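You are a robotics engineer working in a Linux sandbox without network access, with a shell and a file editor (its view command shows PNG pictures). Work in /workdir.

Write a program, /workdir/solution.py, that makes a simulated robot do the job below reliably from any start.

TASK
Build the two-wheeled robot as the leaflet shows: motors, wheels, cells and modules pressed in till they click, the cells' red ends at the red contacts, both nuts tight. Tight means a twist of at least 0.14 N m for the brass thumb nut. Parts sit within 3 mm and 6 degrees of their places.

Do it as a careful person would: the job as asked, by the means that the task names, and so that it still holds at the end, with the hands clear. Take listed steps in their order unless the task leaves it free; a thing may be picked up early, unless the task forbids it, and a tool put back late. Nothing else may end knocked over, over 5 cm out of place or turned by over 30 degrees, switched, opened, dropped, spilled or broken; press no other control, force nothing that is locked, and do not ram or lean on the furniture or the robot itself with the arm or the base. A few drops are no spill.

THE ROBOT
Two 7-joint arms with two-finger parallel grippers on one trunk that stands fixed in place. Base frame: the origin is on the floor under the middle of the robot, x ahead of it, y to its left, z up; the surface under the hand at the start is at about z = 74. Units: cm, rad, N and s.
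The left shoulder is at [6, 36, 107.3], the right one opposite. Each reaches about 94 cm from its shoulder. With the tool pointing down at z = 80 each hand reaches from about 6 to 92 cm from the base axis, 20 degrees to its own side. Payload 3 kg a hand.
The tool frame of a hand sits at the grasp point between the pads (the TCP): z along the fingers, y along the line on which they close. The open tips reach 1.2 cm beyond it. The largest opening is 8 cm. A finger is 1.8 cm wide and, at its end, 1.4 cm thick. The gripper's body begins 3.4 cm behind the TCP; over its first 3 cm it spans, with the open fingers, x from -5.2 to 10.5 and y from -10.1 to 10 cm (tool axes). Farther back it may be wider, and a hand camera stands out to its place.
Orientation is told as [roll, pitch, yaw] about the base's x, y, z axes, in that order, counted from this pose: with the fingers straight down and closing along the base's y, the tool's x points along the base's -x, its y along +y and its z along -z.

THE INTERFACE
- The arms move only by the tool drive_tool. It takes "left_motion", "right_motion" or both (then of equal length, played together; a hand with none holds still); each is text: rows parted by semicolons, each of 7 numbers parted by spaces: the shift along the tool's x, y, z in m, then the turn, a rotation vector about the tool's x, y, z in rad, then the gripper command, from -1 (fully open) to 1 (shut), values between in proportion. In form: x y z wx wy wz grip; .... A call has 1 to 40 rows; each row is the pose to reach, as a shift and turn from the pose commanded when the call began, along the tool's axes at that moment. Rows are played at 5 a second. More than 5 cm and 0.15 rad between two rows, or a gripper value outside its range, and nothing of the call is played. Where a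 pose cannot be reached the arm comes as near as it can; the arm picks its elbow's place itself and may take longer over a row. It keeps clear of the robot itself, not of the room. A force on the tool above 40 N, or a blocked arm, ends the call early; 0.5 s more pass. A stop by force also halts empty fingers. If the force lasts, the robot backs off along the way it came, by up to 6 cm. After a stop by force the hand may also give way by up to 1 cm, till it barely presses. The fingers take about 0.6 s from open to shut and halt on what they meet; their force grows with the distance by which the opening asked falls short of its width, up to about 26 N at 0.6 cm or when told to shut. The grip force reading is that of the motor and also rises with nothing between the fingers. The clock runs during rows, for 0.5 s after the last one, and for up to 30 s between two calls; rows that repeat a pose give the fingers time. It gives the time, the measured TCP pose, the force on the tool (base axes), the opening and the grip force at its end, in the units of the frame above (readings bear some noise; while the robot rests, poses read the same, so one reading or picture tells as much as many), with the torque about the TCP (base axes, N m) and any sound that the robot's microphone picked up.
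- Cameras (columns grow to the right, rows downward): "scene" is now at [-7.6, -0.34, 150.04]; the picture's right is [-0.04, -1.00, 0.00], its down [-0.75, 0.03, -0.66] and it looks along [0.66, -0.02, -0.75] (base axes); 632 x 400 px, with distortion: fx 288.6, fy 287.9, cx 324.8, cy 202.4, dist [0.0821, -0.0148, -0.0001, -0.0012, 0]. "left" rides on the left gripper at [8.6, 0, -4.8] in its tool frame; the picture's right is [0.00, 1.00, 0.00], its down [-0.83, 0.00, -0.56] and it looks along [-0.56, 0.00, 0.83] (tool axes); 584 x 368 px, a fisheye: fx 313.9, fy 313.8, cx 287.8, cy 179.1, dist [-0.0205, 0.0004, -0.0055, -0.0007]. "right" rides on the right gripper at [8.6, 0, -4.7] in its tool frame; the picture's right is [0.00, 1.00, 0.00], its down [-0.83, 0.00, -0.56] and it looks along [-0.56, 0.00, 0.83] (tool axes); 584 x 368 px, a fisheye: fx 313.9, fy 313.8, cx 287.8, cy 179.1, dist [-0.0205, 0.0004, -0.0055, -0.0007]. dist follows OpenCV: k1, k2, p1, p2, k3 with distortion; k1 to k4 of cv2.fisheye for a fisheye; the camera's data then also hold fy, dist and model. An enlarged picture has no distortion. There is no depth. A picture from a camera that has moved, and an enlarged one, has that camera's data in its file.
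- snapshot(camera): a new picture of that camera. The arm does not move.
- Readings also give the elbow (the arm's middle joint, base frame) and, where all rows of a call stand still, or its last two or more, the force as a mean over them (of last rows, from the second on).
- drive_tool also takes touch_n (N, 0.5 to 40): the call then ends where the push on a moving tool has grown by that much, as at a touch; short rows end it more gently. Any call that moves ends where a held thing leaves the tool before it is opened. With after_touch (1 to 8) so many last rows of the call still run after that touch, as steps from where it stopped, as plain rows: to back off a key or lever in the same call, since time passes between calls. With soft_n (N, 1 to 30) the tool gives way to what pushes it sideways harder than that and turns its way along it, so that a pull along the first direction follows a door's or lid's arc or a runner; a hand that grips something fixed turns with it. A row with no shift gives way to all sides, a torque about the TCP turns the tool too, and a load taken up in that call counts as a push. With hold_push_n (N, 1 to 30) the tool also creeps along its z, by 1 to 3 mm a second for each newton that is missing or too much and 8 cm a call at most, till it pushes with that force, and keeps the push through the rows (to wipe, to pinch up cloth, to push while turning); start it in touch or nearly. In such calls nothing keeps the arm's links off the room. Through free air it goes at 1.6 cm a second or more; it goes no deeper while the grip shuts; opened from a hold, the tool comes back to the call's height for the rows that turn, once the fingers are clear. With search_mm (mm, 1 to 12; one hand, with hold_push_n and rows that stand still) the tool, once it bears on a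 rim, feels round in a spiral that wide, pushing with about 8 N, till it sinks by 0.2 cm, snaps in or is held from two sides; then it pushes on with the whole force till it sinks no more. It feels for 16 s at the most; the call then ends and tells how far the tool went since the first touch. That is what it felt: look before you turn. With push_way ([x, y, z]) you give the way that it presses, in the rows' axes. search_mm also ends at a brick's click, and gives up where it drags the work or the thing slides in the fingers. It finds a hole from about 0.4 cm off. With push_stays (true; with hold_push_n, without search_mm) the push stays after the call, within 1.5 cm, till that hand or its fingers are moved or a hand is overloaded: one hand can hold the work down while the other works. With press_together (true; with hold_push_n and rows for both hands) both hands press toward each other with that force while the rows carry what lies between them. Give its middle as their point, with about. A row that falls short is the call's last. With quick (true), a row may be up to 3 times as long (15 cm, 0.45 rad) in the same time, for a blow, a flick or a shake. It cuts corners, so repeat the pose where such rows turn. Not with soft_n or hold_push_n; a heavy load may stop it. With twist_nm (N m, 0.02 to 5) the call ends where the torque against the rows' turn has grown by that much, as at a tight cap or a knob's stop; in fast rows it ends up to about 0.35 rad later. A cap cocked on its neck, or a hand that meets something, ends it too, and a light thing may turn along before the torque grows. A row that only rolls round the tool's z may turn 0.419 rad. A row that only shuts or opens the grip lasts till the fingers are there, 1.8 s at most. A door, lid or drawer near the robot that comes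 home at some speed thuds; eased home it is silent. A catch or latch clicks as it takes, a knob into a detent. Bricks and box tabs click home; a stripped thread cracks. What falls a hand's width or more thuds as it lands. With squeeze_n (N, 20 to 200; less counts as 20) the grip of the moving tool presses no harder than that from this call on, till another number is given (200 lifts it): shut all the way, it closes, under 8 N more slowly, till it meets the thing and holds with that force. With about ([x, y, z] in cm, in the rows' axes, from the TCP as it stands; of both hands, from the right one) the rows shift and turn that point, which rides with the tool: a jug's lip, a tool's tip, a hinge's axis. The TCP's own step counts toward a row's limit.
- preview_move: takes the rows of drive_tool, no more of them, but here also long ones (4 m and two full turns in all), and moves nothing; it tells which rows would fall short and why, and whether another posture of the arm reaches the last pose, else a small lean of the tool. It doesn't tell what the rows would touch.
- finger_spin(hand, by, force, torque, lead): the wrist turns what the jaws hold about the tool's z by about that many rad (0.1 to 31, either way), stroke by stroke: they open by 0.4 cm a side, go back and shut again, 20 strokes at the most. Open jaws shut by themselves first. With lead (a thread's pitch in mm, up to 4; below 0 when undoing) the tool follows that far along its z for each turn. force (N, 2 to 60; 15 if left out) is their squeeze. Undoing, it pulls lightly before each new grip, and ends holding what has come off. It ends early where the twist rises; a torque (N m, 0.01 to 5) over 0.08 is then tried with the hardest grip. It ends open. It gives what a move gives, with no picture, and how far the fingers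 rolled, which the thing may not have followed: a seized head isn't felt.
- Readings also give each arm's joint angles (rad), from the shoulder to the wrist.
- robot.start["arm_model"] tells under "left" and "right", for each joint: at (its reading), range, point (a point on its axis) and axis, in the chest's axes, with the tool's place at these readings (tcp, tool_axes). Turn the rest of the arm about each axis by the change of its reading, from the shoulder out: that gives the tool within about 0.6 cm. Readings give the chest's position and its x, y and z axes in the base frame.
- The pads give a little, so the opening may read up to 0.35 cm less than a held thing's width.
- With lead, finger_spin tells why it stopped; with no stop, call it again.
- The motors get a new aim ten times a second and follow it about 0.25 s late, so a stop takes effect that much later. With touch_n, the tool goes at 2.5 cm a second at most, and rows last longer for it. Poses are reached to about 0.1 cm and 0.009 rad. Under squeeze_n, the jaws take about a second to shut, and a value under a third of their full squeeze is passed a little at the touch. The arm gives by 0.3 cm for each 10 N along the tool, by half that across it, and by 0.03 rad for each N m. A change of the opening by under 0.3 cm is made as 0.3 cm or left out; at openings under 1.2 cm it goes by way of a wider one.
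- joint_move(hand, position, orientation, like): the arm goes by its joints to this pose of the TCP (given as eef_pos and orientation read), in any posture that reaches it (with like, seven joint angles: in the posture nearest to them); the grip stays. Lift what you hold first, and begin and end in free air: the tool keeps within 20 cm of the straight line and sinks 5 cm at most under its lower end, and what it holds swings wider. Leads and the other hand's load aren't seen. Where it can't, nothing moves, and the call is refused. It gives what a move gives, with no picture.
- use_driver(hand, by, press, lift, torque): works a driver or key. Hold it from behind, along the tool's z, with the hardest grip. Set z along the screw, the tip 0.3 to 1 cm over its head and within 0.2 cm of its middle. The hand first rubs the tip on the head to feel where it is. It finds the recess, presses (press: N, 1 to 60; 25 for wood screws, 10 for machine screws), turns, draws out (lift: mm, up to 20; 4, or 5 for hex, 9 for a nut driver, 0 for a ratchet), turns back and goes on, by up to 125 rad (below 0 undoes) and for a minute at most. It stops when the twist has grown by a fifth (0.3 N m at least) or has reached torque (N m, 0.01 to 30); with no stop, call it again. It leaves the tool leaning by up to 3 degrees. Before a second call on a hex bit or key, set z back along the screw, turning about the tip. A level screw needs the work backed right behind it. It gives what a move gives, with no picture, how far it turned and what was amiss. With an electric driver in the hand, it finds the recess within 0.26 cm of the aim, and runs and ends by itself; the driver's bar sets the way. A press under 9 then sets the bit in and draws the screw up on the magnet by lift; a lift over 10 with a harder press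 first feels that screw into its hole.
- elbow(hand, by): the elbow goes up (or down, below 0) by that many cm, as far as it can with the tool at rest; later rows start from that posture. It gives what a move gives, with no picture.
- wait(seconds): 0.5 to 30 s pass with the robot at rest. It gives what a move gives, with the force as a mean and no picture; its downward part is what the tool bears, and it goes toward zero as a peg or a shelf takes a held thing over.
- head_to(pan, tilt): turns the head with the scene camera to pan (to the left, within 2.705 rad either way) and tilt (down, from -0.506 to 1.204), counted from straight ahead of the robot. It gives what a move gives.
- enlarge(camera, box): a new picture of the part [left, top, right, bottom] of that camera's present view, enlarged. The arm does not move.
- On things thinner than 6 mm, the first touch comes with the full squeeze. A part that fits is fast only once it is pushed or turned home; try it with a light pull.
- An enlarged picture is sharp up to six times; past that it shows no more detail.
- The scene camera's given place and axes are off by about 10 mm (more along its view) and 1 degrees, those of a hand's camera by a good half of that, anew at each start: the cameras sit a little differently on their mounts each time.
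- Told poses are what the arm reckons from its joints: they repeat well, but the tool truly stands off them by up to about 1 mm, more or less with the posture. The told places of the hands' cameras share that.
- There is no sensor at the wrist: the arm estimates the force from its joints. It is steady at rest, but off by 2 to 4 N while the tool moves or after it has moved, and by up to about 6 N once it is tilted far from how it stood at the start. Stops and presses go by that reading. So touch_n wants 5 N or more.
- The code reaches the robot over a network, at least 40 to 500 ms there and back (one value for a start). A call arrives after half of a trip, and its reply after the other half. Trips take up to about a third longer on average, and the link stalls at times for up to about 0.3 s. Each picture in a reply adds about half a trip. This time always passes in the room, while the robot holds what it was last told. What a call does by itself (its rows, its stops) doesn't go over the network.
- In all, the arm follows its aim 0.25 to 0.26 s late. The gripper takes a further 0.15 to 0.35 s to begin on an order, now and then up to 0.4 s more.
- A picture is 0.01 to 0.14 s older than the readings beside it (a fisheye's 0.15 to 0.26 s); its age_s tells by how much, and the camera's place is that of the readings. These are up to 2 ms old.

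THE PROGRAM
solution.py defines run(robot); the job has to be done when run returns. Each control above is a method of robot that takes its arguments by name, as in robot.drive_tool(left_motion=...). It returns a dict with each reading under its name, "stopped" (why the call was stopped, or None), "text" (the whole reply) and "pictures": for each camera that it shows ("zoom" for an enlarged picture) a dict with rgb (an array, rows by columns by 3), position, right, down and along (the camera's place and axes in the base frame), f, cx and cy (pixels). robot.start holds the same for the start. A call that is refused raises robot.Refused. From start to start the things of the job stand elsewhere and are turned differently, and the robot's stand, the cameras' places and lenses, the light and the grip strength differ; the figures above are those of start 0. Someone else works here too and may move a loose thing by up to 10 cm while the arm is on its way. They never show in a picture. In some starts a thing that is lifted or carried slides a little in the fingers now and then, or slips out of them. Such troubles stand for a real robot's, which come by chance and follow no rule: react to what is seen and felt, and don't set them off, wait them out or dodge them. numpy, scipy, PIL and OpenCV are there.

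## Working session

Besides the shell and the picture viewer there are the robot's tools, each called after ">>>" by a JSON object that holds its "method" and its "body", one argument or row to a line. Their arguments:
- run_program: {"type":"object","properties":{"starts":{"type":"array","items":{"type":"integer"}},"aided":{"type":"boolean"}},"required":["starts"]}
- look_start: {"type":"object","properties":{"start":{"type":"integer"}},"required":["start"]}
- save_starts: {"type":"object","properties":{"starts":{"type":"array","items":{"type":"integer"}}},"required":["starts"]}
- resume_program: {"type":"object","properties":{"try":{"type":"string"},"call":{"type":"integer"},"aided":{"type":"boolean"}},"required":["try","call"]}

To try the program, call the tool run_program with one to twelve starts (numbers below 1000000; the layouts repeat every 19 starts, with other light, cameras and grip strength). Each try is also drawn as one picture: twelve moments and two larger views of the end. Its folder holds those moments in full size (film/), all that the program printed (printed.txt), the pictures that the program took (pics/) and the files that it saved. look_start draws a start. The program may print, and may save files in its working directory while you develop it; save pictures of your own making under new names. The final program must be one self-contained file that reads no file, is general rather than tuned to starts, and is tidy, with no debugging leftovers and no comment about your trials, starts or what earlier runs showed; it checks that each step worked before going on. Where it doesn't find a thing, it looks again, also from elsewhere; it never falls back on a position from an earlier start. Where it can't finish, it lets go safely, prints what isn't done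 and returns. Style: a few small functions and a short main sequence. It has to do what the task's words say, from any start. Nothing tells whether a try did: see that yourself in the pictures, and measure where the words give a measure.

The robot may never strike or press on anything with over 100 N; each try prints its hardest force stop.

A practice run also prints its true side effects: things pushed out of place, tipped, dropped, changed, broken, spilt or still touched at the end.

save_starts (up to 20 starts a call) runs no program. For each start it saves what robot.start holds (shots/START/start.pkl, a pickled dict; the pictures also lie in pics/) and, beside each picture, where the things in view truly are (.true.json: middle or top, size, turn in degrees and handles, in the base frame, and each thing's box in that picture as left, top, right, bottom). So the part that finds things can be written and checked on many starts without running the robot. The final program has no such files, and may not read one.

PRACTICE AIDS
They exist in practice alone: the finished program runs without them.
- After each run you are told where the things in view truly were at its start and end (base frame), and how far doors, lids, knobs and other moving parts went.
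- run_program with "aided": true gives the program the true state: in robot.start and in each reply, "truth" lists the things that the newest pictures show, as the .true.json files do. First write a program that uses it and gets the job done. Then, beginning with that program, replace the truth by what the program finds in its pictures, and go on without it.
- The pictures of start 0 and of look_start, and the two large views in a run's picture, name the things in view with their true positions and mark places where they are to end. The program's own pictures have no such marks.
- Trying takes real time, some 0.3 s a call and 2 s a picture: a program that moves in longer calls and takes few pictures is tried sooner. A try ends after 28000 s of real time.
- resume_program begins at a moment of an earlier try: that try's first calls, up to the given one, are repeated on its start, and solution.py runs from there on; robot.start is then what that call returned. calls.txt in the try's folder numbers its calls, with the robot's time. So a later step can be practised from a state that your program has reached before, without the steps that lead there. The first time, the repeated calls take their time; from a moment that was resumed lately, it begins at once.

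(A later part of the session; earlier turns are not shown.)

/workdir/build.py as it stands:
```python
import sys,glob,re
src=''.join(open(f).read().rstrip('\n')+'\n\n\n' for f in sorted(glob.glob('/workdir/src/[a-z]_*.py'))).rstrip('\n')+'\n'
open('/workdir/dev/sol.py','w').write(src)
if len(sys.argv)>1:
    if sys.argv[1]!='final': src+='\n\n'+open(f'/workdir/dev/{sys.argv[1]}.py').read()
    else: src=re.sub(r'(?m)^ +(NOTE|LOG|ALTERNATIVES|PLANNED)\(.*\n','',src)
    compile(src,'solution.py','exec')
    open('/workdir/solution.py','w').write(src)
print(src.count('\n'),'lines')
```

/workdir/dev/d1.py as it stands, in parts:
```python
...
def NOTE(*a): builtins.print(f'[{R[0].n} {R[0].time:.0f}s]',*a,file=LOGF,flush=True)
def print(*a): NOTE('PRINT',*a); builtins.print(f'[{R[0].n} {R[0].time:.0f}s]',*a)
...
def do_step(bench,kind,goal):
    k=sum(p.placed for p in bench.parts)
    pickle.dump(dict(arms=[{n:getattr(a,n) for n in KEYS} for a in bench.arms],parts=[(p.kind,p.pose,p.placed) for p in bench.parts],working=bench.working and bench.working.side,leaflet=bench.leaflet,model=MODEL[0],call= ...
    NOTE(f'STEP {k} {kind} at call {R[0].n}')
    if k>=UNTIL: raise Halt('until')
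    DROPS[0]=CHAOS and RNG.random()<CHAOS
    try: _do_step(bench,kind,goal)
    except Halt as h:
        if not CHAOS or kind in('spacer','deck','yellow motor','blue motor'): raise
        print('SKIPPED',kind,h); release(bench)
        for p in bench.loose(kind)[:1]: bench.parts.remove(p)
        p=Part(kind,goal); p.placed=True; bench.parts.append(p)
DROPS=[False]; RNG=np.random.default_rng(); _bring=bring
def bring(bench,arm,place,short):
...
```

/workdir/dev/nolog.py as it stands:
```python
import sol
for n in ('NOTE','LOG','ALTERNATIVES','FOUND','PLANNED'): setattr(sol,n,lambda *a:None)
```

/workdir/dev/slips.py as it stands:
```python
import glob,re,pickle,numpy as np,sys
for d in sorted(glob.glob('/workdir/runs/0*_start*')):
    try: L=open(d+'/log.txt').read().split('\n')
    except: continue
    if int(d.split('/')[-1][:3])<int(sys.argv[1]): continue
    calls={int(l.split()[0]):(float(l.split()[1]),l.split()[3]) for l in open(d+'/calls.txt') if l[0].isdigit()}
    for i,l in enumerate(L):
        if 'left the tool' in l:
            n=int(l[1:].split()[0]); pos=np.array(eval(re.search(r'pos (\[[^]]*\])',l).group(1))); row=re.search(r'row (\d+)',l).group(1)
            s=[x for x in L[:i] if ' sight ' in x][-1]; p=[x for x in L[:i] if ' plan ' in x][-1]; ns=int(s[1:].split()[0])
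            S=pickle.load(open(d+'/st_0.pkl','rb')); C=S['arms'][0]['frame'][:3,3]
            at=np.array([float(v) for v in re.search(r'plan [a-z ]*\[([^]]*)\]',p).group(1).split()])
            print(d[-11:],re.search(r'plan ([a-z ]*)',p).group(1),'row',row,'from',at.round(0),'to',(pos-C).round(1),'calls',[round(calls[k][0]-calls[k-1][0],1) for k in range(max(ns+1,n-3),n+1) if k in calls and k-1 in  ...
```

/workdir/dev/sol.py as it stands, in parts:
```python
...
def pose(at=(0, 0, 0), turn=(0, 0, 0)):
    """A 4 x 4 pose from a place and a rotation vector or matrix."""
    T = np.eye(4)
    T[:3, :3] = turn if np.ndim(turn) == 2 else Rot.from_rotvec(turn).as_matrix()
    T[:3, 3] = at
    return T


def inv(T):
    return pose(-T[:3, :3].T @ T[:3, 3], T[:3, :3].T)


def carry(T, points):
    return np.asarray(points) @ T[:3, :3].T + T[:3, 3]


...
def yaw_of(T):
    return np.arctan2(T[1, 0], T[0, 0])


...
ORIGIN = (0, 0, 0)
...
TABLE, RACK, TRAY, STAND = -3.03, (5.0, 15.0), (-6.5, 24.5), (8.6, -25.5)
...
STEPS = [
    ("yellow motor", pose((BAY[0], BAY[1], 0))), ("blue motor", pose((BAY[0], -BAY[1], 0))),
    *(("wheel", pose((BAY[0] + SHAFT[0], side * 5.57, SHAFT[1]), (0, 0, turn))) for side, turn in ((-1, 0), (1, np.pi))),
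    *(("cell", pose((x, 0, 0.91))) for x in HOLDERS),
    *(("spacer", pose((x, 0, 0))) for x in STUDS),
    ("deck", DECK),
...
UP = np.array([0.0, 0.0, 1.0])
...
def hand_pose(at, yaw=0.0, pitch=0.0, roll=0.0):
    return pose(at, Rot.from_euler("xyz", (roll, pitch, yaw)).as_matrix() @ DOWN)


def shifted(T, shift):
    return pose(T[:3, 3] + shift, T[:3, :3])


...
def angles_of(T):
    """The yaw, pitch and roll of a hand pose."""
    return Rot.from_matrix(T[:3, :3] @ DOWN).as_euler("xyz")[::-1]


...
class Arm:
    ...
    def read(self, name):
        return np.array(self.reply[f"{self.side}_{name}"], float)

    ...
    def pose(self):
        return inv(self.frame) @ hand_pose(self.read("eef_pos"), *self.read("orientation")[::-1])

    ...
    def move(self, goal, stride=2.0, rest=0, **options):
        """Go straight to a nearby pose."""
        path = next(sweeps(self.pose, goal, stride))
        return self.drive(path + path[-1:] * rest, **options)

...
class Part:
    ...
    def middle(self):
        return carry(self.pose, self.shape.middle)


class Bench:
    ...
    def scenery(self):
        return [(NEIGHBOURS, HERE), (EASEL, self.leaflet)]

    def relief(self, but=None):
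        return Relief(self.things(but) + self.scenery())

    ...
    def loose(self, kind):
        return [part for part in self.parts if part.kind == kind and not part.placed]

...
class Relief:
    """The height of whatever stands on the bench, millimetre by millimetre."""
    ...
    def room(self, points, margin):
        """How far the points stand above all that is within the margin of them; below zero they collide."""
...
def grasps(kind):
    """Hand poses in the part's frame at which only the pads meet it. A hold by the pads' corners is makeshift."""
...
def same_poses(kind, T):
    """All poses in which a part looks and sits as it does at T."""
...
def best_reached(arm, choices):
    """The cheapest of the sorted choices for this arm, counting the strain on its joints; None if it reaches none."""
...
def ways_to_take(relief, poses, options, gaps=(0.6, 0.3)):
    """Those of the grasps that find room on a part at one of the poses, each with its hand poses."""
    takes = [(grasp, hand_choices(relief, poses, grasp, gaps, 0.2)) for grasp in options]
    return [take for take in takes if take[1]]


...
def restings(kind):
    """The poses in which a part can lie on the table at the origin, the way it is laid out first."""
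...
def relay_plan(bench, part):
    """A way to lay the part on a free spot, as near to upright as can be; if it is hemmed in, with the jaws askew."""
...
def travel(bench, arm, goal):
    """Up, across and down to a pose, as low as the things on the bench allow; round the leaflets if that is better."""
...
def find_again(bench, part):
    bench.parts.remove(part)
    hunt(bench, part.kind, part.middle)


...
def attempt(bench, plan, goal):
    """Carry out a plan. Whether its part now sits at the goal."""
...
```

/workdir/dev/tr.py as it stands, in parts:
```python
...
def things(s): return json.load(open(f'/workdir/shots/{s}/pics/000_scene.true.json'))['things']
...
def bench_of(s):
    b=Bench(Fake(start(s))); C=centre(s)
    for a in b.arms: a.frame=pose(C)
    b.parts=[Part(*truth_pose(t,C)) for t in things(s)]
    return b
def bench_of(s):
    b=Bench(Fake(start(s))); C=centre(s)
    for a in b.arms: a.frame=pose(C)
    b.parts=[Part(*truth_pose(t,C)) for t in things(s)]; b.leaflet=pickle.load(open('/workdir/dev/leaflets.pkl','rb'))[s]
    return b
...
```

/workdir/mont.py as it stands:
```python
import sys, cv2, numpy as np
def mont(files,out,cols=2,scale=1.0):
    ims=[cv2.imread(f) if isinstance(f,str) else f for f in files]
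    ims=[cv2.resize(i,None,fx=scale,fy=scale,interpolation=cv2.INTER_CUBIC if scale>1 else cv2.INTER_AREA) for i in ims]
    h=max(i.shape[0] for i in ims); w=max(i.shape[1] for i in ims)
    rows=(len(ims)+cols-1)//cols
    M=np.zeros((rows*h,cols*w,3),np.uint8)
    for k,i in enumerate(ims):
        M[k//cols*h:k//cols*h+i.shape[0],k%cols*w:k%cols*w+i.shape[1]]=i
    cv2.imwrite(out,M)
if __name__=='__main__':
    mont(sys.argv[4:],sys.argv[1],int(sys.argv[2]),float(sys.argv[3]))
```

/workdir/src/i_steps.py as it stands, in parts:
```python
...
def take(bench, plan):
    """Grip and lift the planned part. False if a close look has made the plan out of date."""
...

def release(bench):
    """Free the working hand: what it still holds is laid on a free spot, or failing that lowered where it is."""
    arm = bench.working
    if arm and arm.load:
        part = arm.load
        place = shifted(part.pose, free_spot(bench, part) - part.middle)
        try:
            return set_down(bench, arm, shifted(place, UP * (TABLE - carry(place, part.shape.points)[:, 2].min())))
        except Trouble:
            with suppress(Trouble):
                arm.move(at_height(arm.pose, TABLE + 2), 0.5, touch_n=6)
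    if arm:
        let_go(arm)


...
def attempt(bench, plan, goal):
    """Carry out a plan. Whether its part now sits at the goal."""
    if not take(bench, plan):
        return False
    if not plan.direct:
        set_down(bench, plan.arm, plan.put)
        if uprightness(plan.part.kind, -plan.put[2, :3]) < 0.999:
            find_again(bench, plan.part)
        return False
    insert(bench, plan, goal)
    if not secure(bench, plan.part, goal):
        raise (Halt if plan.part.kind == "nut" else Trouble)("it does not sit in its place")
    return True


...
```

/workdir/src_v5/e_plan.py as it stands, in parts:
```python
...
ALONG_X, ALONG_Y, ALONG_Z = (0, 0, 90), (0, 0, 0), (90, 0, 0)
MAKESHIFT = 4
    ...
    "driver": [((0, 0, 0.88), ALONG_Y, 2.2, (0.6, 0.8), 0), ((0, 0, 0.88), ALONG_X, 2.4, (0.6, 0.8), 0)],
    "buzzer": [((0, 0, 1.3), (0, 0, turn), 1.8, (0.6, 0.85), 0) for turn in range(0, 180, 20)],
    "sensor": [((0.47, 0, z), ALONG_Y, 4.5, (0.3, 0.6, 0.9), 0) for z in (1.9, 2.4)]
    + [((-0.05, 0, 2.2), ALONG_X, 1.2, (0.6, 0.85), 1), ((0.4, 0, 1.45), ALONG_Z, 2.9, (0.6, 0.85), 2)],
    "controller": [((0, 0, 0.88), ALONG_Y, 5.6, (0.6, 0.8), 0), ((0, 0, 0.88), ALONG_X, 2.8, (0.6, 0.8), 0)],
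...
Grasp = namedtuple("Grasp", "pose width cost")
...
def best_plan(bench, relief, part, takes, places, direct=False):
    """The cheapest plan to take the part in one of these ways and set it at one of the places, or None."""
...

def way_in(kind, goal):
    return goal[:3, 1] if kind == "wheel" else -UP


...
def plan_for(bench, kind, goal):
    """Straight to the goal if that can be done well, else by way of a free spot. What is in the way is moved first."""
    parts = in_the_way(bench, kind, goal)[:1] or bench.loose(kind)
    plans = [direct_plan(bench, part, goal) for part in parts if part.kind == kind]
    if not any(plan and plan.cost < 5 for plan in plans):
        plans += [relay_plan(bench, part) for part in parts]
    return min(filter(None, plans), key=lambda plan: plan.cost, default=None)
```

```bash
cd /workdir/dev; python slips.py 22 2>&1 | cut -c1-130 | head -50
```

```text
/022_start2 cell  row 13 from [-28.  13.  -2.] to [-14.    7.9   8.3] calls [1.9, 1.8, 1.6, 3.4]
/022_start2 deck  row 5 from [  9. -24.  -1.] to [  9.2 -24.2   2.3] calls [0.8, 0.9, 2.0, 1.6]
/022_start2 deck  row 12 from [  9. -24.  -1.] to [ 2.2 -8.7  7.4] calls [0.9, 1.9, 1.7, 3.1]
/022_start9 yellow motor  row 5 from [-23.  -3.  -2.] to [-23.7  -2.7   1.5] calls [1.1, 1.0, 1.7, 2.0]
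/022_start9 cell  row 4 from [-27.  13.  -2.] to [-26.9  12.8   8.2] calls [1.8, 2.1, 1.9, 1.7]
/022_start9 cell  row 4 from [-4. 25. -2.] to [-8.2 20.6  3.8] calls [1.9, 1.6, 1.8, 1.7]
/022_start9 cell  row 9 from [-23.   6.  -2.] to [-13.4   3.7   8.2] calls [2.1, 2.1, 1.9, 2.4]
/022_start9 cell  row 5 from [-23.   6.  -2.] to [-22.8   6.    1.5] calls [1.1, 1.1, 2.1, 2.1]
/022_start9 cell  row 10 from [-23.   6.  -2.] to [-10.1   3.1   8.3] calls [1.9, 2.2, 1.8, 2.9]
/022_start9 driver  row 4 from [  4. -34.  -2.] to [  3.6 -34.6   8. ] calls [1.0, 1.7, 1.8, 1.5]
026_start10 blue motor  row 9 from [-12.  -6.  -2.] to [-18.2   5.    4.5] calls [1.0, 1.9, 1.8, 2.7]
026_start13 blue motor  row 5 from [ -4. -12.  -2.] to [ -3.5 -11.4   1.1] calls [1.7, 1.7, 1.4, 1.3]
027_start38 cell  row 6 from [12. 31. -2.] to [11.  28.8  8. ] calls [0.8, 1.9, 1.6, 2.0]
027_start39 spacer  row 4 from [15.  1. -2.] to [14.8  1.3  8.7] calls [0.8, 1.4, 1.5, 1.3]
027_start50 yellow motor  row 5 from [-17.  -2.  -2.] to [-17.5  -1.5   1.5] calls [2.1, 1.9, 1.4, 1.8]
027_start50 deck  row 3 from [  9. -28.  -1.] to [-2.  -0.1  5.8] calls [1.7, 4.6, 0.2, 3.6]
29_start104 deck  row 4 from [  9. -25.  -2.] to [  8.7 -25.6   7.3] calls [2.0, 2.1, 1.8, 1.5]
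29_start106 wheel  row 5 from [ 5. 15. -0.] to [ 5.3 15.2  3.8] calls [3.3, 1.7, 1.9, 2.2]
29_start106 cell  row 8 from [-22.  19.  -2.] to [-15.6  14.3   8.5] calls [1.7, 1.9, 1.6, 2.3]
29_start107 nut  row 5 from [ 8. 21. -2.] to [ 7.9 21.2  8.1] calls [0.8, 1.4, 1.6, 1.4]
29_start107 nut  row 6 from [16. 15. -2.] to [13.3 14.   8.1] calls [1.8, 1.4, 1.6, 2.0]
29_start109 cell  row 5 from [-27. -11.  -2.] to [-26.9 -11.1   1.6] calls [2.0, 1.6, 2.1, 1.9]
29_start110 cell  row 2 from [-3. 16. -2.] to [6.4 0.  3.9] calls [3.5, 2.0, 1.7, 0.8]
029_start62 controller  row 5 from [-23. -18.  -2.] to [-23.1 -17.8   1. ] calls [2.4, 1.8, 2.2, 2.0]
029_start65 nut  row 4 from [-20.  -4.  -2.] to [-20.2  -4.    9.1] calls [1.8, 1.6, 1.9, 1.4]
029_start65 sensor  row 8 from [-3. 15. -2.] to [-15.4   1.3   8.3] calls [2.2, 1.8, 4.7, 2.2]
```

```bash
cd /workdir/dev; cat > t24.py <<'E'
# Monte Carlo: can a part that fell near its way be taken?
from tr import *
def state(rng):
    s=rng.integers(19); k=rng.integers(16); b=bench_of(s)
    for kind,goal in STEPS[:k]: q=b.loose(kind)[0]; q.pose=goal; q.placed=True
    kind,goal=STEPS[k]; part=b.loose(kind)[0]; relief=b.relief(but=part); a=part.middle
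    while True:
        at=a+(goal[:3,3]-a)*rng.choice((0,0,rng.uniform(0,0.8)))+rng.normal(0,4,3)
        R=restings(kind); T=R[0] if kind=='deck' or rng.random()<0.4 else R[rng.integers(len(R))]; T=pose((*at[:2],0),(0,0,rng.uniform(0,6.3)))@T
        if Relief(b.things(part)+b.scenery()).room(carry(T,part.shape.wires)*(1,1,0)+(0,0,TABLE+0.1),0.1)>0: break
    part.pose=T
    for o in b.loose(kind)[1:]: o.kind='other'
    return s,k,b,part,goal
if __name__=='__main__':
    bad=[]; t=time.time()
    for i in range(int(sys.argv[1]),int(sys.argv[2])):
        s,k,b,part,goal=state(np.random.default_rng(i))
        def can():
            takes=ways_to_take(b.relief(but=part),same_poses(part.kind,part.pose),grasps(part.kind))
            return any(best_reached(a,p) for g,p in takes[:40] for a in b.arms)
        if not can():
            p=relay_plan(b,part); b.parts=[q for q in b.parts if q.placed or q is part]; alone=can(); bad.append((p is None,alone))
            print(i,s,k,part.kind,part.middle.round(1),part.pose[2,:3].round(1),round(np.degrees(yaw_of(part.pose))),p and round(p.cost),'NEIGHBOUR' if alone else '',flush=True)
    print(len(bad),np.sum(bad,0),f'{time.time()-t:.0f}s')
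E
(timeout 560 python t24.py 0 150 > /tmp/a.txt 2>&1 &); timeout 560 python t24.py 150 300 > /tmp/b.txt 2>&1; sleep 10; cat /tmp/a.txt /tmp/b.txt | sed 's/  */ /g; s/-0\. /0 /g' | cut -c1-120
```

```text
9 8 13 buzzer [17.6 3. -2.1] [-1. -0.1 0. ] -113 None 
13 17 13 buzzer [10.5 -3.2 -2.2] [0. 0.9 0.4] 1 None 
14 2 13 buzzer [16.6 -5.3 -2.1] [-1. -0.1 0. ] 60 None 
17 14 13 buzzer [ 10.7 -11.1 -2.1] [-1. -0.1 0. ] -179 None 
61 8 5 cell [-6.3 13.9 -2.1] [0. 0. 1.] -156 33 NEIGHBOUR
83 14 5 cell [13.5 9.7 -2.1] [0. 0. 1.] -169 32 NEIGHBOUR
185 5 3 wheel [ 0.7 -10.6 -0.3] [0. 0. 1.] 110 32 
186 0 8 deck [ 19.1 -28.1 -2.6] [0. 0. 1.] 94 None 
213 3 10 nut [18.9 30.4 -2.2] [0 0. -1.] -149 None 
216 18 14 sensor [ 24.4 -19.6 -2.4] [-1. 0. -0.1] -12 None 
223 6 14 sensor [ 5.7 -8.2 -2.3] [1. 0. 0.] -119 36 
241 8 3 wheel [ 1.9 -8.1 -0.3] [0. 0. 1.] -32 32 
266 7 3 wheel [ 1.2 -10. -0.3] [0. 0. 1.] -57 33 
276 12 13 buzzer [ 8.2 -8.1 -2.2] [0. 0.9 0.4] 129 None 
282 14 9 nut [12.6 -2.2 -2.2] [0 0. -1.] 23 None 
284 4 10 nut [ 2. 34.8 -2. ] [-0.9 0.1 0.4] -156 None 
291 0 3 wheel [ 4.7 -9.8 -0.3] [0. 0. 1.] 110 33 
```

```bash
cd /workdir; python - <<'E'
def sub(p,*pairs):
    s=open(p).read()
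    for a,b in pairs:
        assert s.count(a)==1,(p,a)
        s=s.replace(a,b)
    open(p,'w').write(s)
sub('src/e_plan.py',
('''    "buzzer": [((0, 0, 1.3), (0, 0, turn), 1.8, (0.6, 0.85), 0) for turn in range(0, 180, 20)],
''','''    "buzzer": [((0, 0, 1.3), (0, 0, turn), 1.8, (0.6, 0.85), 0) for turn in range(0, 180, 20)]
    + [((0, 0, 0.9), ALONG_Z, 1.8, (0.85,), MAKESHIFT)],
'''),
('''def way_in(kind, goal):''','''def drag_plan(bench, part):
    """A way to draw a part along under the shut fingertips, to where it is nearer and leaves more room; or None."""
    shape, relief, things = part.shape, bench.relief(but=part), bench.things(but=part) + bench.scenery()
    core, points = carry(part.pose, 0.8 * shape.wires + 0.2 * shape.middle), carry(part.pose, shape.points)
    top = points[points[:, 2] > points[:, 2].max() - 0.15]
    tips = [Grasp(inv(part.pose) @ hand_pose(top.mean(0), yaw, lean) @ pose((-0.9 * np.sign(lean), 0, -1.3)), 0, 0)
            for yaw, lean in np.radians(list(product(range(0, 360, 20), range(-45, 46, 15))))]

    def worth(way):
        takes = ways_to_take(relief, same_poses(part.kind, shifted(part.pose, way)), grasps(part.kind)[::3], (0.6,))
        return 2 * np.log(0.1 + len(takes)) - 0.3 * way[0] - 0.2 * np.linalg.norm(way)
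    ways = [far * np.array((np.cos(a), np.sin(a), 0)) for far, a in product((3, 6, 9), np.radians(range(0, 360, 20)))]
    shares = np.linspace(0, 1, 7)
    for way in sorted((way for way in ways if min(relief.room(core + share * way, 0) for share in shares) > 0), key=worth, reverse=True)[:12]:
        swept = Relief([(other, shifted(T, -share * way)) for other, T in things for share in shares])
        plan = best_plan(bench, relief, part, ways_to_take(swept, part.pose[None], tips, (0,)), shifted(part.pose, way)[None])
        if plan:
            return plan._replace(cost=plan.cost + 30)
    return None


def way_in(kind, goal):'''),
('''        plans += [relay_plan(bench, part) for part in parts]
''','''        plans += [relay_plan(bench, part) for part in parts]
    if not any(plan and plan.cost < 30 for plan in plans):
        plans += [drag_plan(bench, part) for part in parts]
'''))
E
python build.py; cd dev; cat > t25.py <<'E'
from t24 import *
import t14
print(carry(hand_pose(ORIGIN,0,0.5)@pose((-0.9,0,-1.3)),[(0.9,0,1.2),(-0.9,0,1.2)]))
for i in map(int,sys.argv[1:]):
    s,k,b,part,goal=state(np.random.default_rng(i)); t=time.time()
    def can():
        takes=ways_to_take(b.relief(but=part),same_poses(part.kind,part.pose),grasps(part.kind))
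        return sum(any(best_reached(a,p) for a in b.arms) for g,p in takes[:40])
    c0=can(); m=part.middle; t=time.time(); p=drag_plan(b,part); t=time.time()-t
    if p: way=p.put[:3,3]-part.pose[:3,3]; part.pose=p.put
    print(i,part.kind,m.round(1),c0,p and (p.arm.side,round(p.cost),way.round(1),np.degrees(angles_of(p.pick)).round(),can()),f'{t:.0f}s',flush=True)
E
(timeout 560 python t25.py 9 13 14 17 61 83 185 186 > /tmp/a.txt 2>&1 &); timeout 560 python t25.py 213 216 223 241 266 276 282 284 291 > /tmp/b.txt 2>&1; sleep 15; cat /tmp/a.txt /tmp/b.txt | sed 's/  */ /g; s/-0\. /0 /g; s/array//g' | cut -c1-160
```

```text
1809 lines
[[ 0.048 0. 0.088]
 [ 1.628 0. -0.775]]
9 buzzer [17.6 3. -2.1] 0 ('left', 33, ([-6.9, 5.8, 0. ]), ([180., 15., 0.]), 32) 2s
13 buzzer [10.5 -3.2 -2.2] 0 ('left', 33, ([-1.5, 2.6, 0. ]), ([-0., 15., -0.]), 0) 2s
14 buzzer [16.6 -5.3 -2.1] 0 ('right', 33, ([-3. , -5.2, 0. ]), ([ 20., -15., -0.]), 4) 2s
17 buzzer [ 10.7 -11.1 -2.1] 4 ('right', 29, ([-1. , -5.9, 0 ]), ([0., 0., 0.]), 22) 2s
61 cell [-6.3 13.9 -2.1] 0 ('left', 30, ([-9., 0., 0.]), ([-40., 0., 0.]), 40) 7s
83 cell [13.5 9.7 -2.1] 0 ('left', 30, ([-2.8, 1. , 0. ]), ([0., 0., 0.]), 40) 5s
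185 wheel [ 0.7 -10.6 -0.3] 0 ('right', 30, ([-8.5, -3.1, 0. ]), ([0., 0., 0.]), 40) 3s
186 deck [ 19.1 -28.1 -2.6] 0 ('right', 31, ([-1.5, -2.6, 0. ]), ([ 0., -15., 0.]), 10) 0s
[[ 0.048 0. 0.088]
 [ 1.628 0. -0.775]]
213 nut [18.9 30.4 -2.2] 0 ('left', 31, ([-9., 0., 0.]), ([ 0., -15., -0.]), 6) 18s
216 sensor [ 24.4 -19.6 -2.4] 0 None 0s
223 sensor [ 5.7 -8.2 -2.3] 0 ('right', 32, ([-8.5, -3.1, 0. ]), ([-60., 15., 0.]), 30) 1s
241 wheel [ 1.9 -8.1 -0.3] 0 ('right', 30, ([-8.5, -3.1, 0. ]), ([0., 0., 0.]), 40) 2s
266 wheel [ 1.2 -10. -0.3] 0 ('right', 30, ([-8.5, -3.1, 0 ]), ([0., 0., 0.]), 40) 2s
276 buzzer [ 8.2 -8.1 -2.2] 0 ('right', 32, ([-9., 0., 0.]), ([-80., 15., -0.]), 0) 1s
282 nut [12.6 -2.2 -2.2] 0 ('right', 33, ([ 0.5, -3. , 0 ]), ([180., 15., 0.]), 0) 15s
284 nut [ 2. 34.8 -2. ] 0 ('left', 29, ([-9., 0., 0.]), ([-80., 0., 0.]), 40) 3s
291 wheel [ 4.7 -9.8 -0.3] 0 ('right', 30, ([-4.6, -3.9, 0. ]), ([0., 0., 0.]), 40) 3s
```

```bash
cd /workdir; cat > dev/ed.py <<'E'
def sub(p,*pairs):
    p='/workdir/'+p; s=open(p).read()
    for a,b in pairs:
        assert s.count(a)==1,(p,a,s.count(a))
        s=s.replace(a,b)
    open(p,'w').write(s)
E
cd dev; python - <<'E'
from ed import sub
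sub('src/e_plan.py',
('pose((-0.9 * np.sign(lean), 0, -1.3))','pose((0.9 * np.sign(lean), 0, -1.3))'),
('''        return 2 * np.log(0.1 + len(takes)) - 0.3 * way[0] - 0.2 * np.linalg.norm(way)
''','''        reached = [any(best_reached(arm, picks[:2]) for arm in bench.arms) for _, picks in takes[::1 + len(takes) // 5]]
        return np.log(0.01 + len(takes) * np.mean(reached or 0)) - 0.05 * (way[0] + np.linalg.norm(way))
'''),
('cost=plan.cost + 30)','cost=plan.cost + 36)'),
('to where it is nearer and leaves more room; or None','to where there are most ways to take it; or None'))
sub('src/i_steps.py',
('''def release(bench):''','''def drag(bench, plan):
    """Draw the planned part along under the shut fingertips."""
    arm, way = plan.arm, plan.put[:3, 3] - plan.part.pose[:3, 3]
    arm.opening = 0
    travel(bench, arm, shifted(plan.pick, 1.5 * UP))
    arm.move(shifted(plan.pick, -0.5 * UP), 0.2, touch_n=6)
    arm.move(shifted(arm.pose, -0.15 * UP))
    arm.move(shifted(arm.pose, way), 0.5, touch_n=18)
    arm.move(shifted(arm.pose, 3 * UP), 0.75)
    plan.part.pose = plan.put


def release(bench):'''),
('''    if not take(bench, plan):
        return False
''','''    if plan.grasp.width == 0:
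        drag(bench, plan)
        find_again(bench, plan.part)
        return False
    if not take(bench, plan):
        return False
'''))
E
cd ..; python build.py; cd dev; (timeout 560 python t25.py 9 13 14 17 186 276 > /tmp/a.txt 2>&1 &); timeout 560 python t25.py 213 223 282 284 > /tmp/b.txt 2>&1; sleep 5; cat /tmp/a.txt /tmp/b.txt | sed 's/  */ /g; s/-0\. /0 /g; s/array//g' | cut -c1-160
```

```text
1826 lines
[[ 0.048 0. 0.088]
 [ 1.628 0. -0.775]]
9 buzzer [17.6 3. -2.1] 0 ('left', 43, ([-4.6, 3.9, 0. ]), ([180., 30., 0.]), 25) 3s
13 buzzer [10.5 -3.2 -2.2] 0 ('right', 39, ([-1.5, -2.6, 0. ]), ([140., 0., 0.]), 0) 1s
14 buzzer [16.6 -5.3 -2.1] 0 ('right', 42, ([-6.9, -5.8, 0. ]), ([160., 30., 0.]), 9) 1s
17 buzzer [ 10.7 -11.1 -2.1] 4 ('right', 35, ([ 1. , -5.9, 0 ]), ([0., 0., 0.]), 20) 3s
186 deck [ 19.1 -28.1 -2.6] 0 ('right', 37, ([-1.5, -2.6, 0. ]), ([ 0., -15., 0.]), 10) 3s
276 buzzer [ 8.2 -8.1 -2.2] 0 ('right', 39, ([-3., 0., 0.]), ([-80., 15., -0.]), 0) 1s
[[ 0.048 0. 0.088]
 [ 1.628 0. -0.775]]
213 nut [18.9 30.4 -2.2] 0 ('left', 37, ([-3., 0., 0.]), ([ 0., -15., -0.]), 6) 22s
223 sensor [ 5.7 -8.2 -2.3] 0 ('right', 39, ([ 4.6, -3.9, 0. ]), ([-60., 15., 0.]), 40) 2s
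282 nut [12.6 -2.2 -2.2] 0 ('left', 39, ([-1.5, 2.6, 0 ]), ([180., 15., 0.]), 6) 10s
284 nut [ 2. 34.8 -2. ] 0 ('left', 34, ([-1.5, -2.6, 0. ]), ([-80., 0., 0.]), 40) 3s
```

```bash
cd /workdir/dev; python - <<'E'
from ed import sub
sub('dev/d1.py',
('''    DROPS[0]=CHAOS and RNG.random()<CHAOS
''','''    DROPS[0]=CHAOS and RNG.random()<CHAOS
    if DRAGGING and kind not in('wheel','deck') and RNG.random()<0.6:
        try:
            p=drag_plan(bench,bench.loose(kind)[0])
            if p:
                NOTE('DRAG',kind,p.part.middle,p.part.pose[2,:3],'by',p.put[:3,3]-p.part.pose[:3,3],p.arm.side,np.degrees(angles_of(p.pick))); attempt(bench,p,goal)
        except Trouble as t: print('DRAG trouble',t)
'''),
('DROPS=[False]; RNG=np.random.default_rng();','DROPS=[False]; RNG=np.random.default_rng(); DRAGGING=RNG.random()<DRAG;'))
E
echo "FROM=None; UNTIL=16; MAXCALLS=1500; CHAOS=0; DRAG=0.35" > cfg.py; cd ..; python build.py d1
```

```text
1941 lines
```

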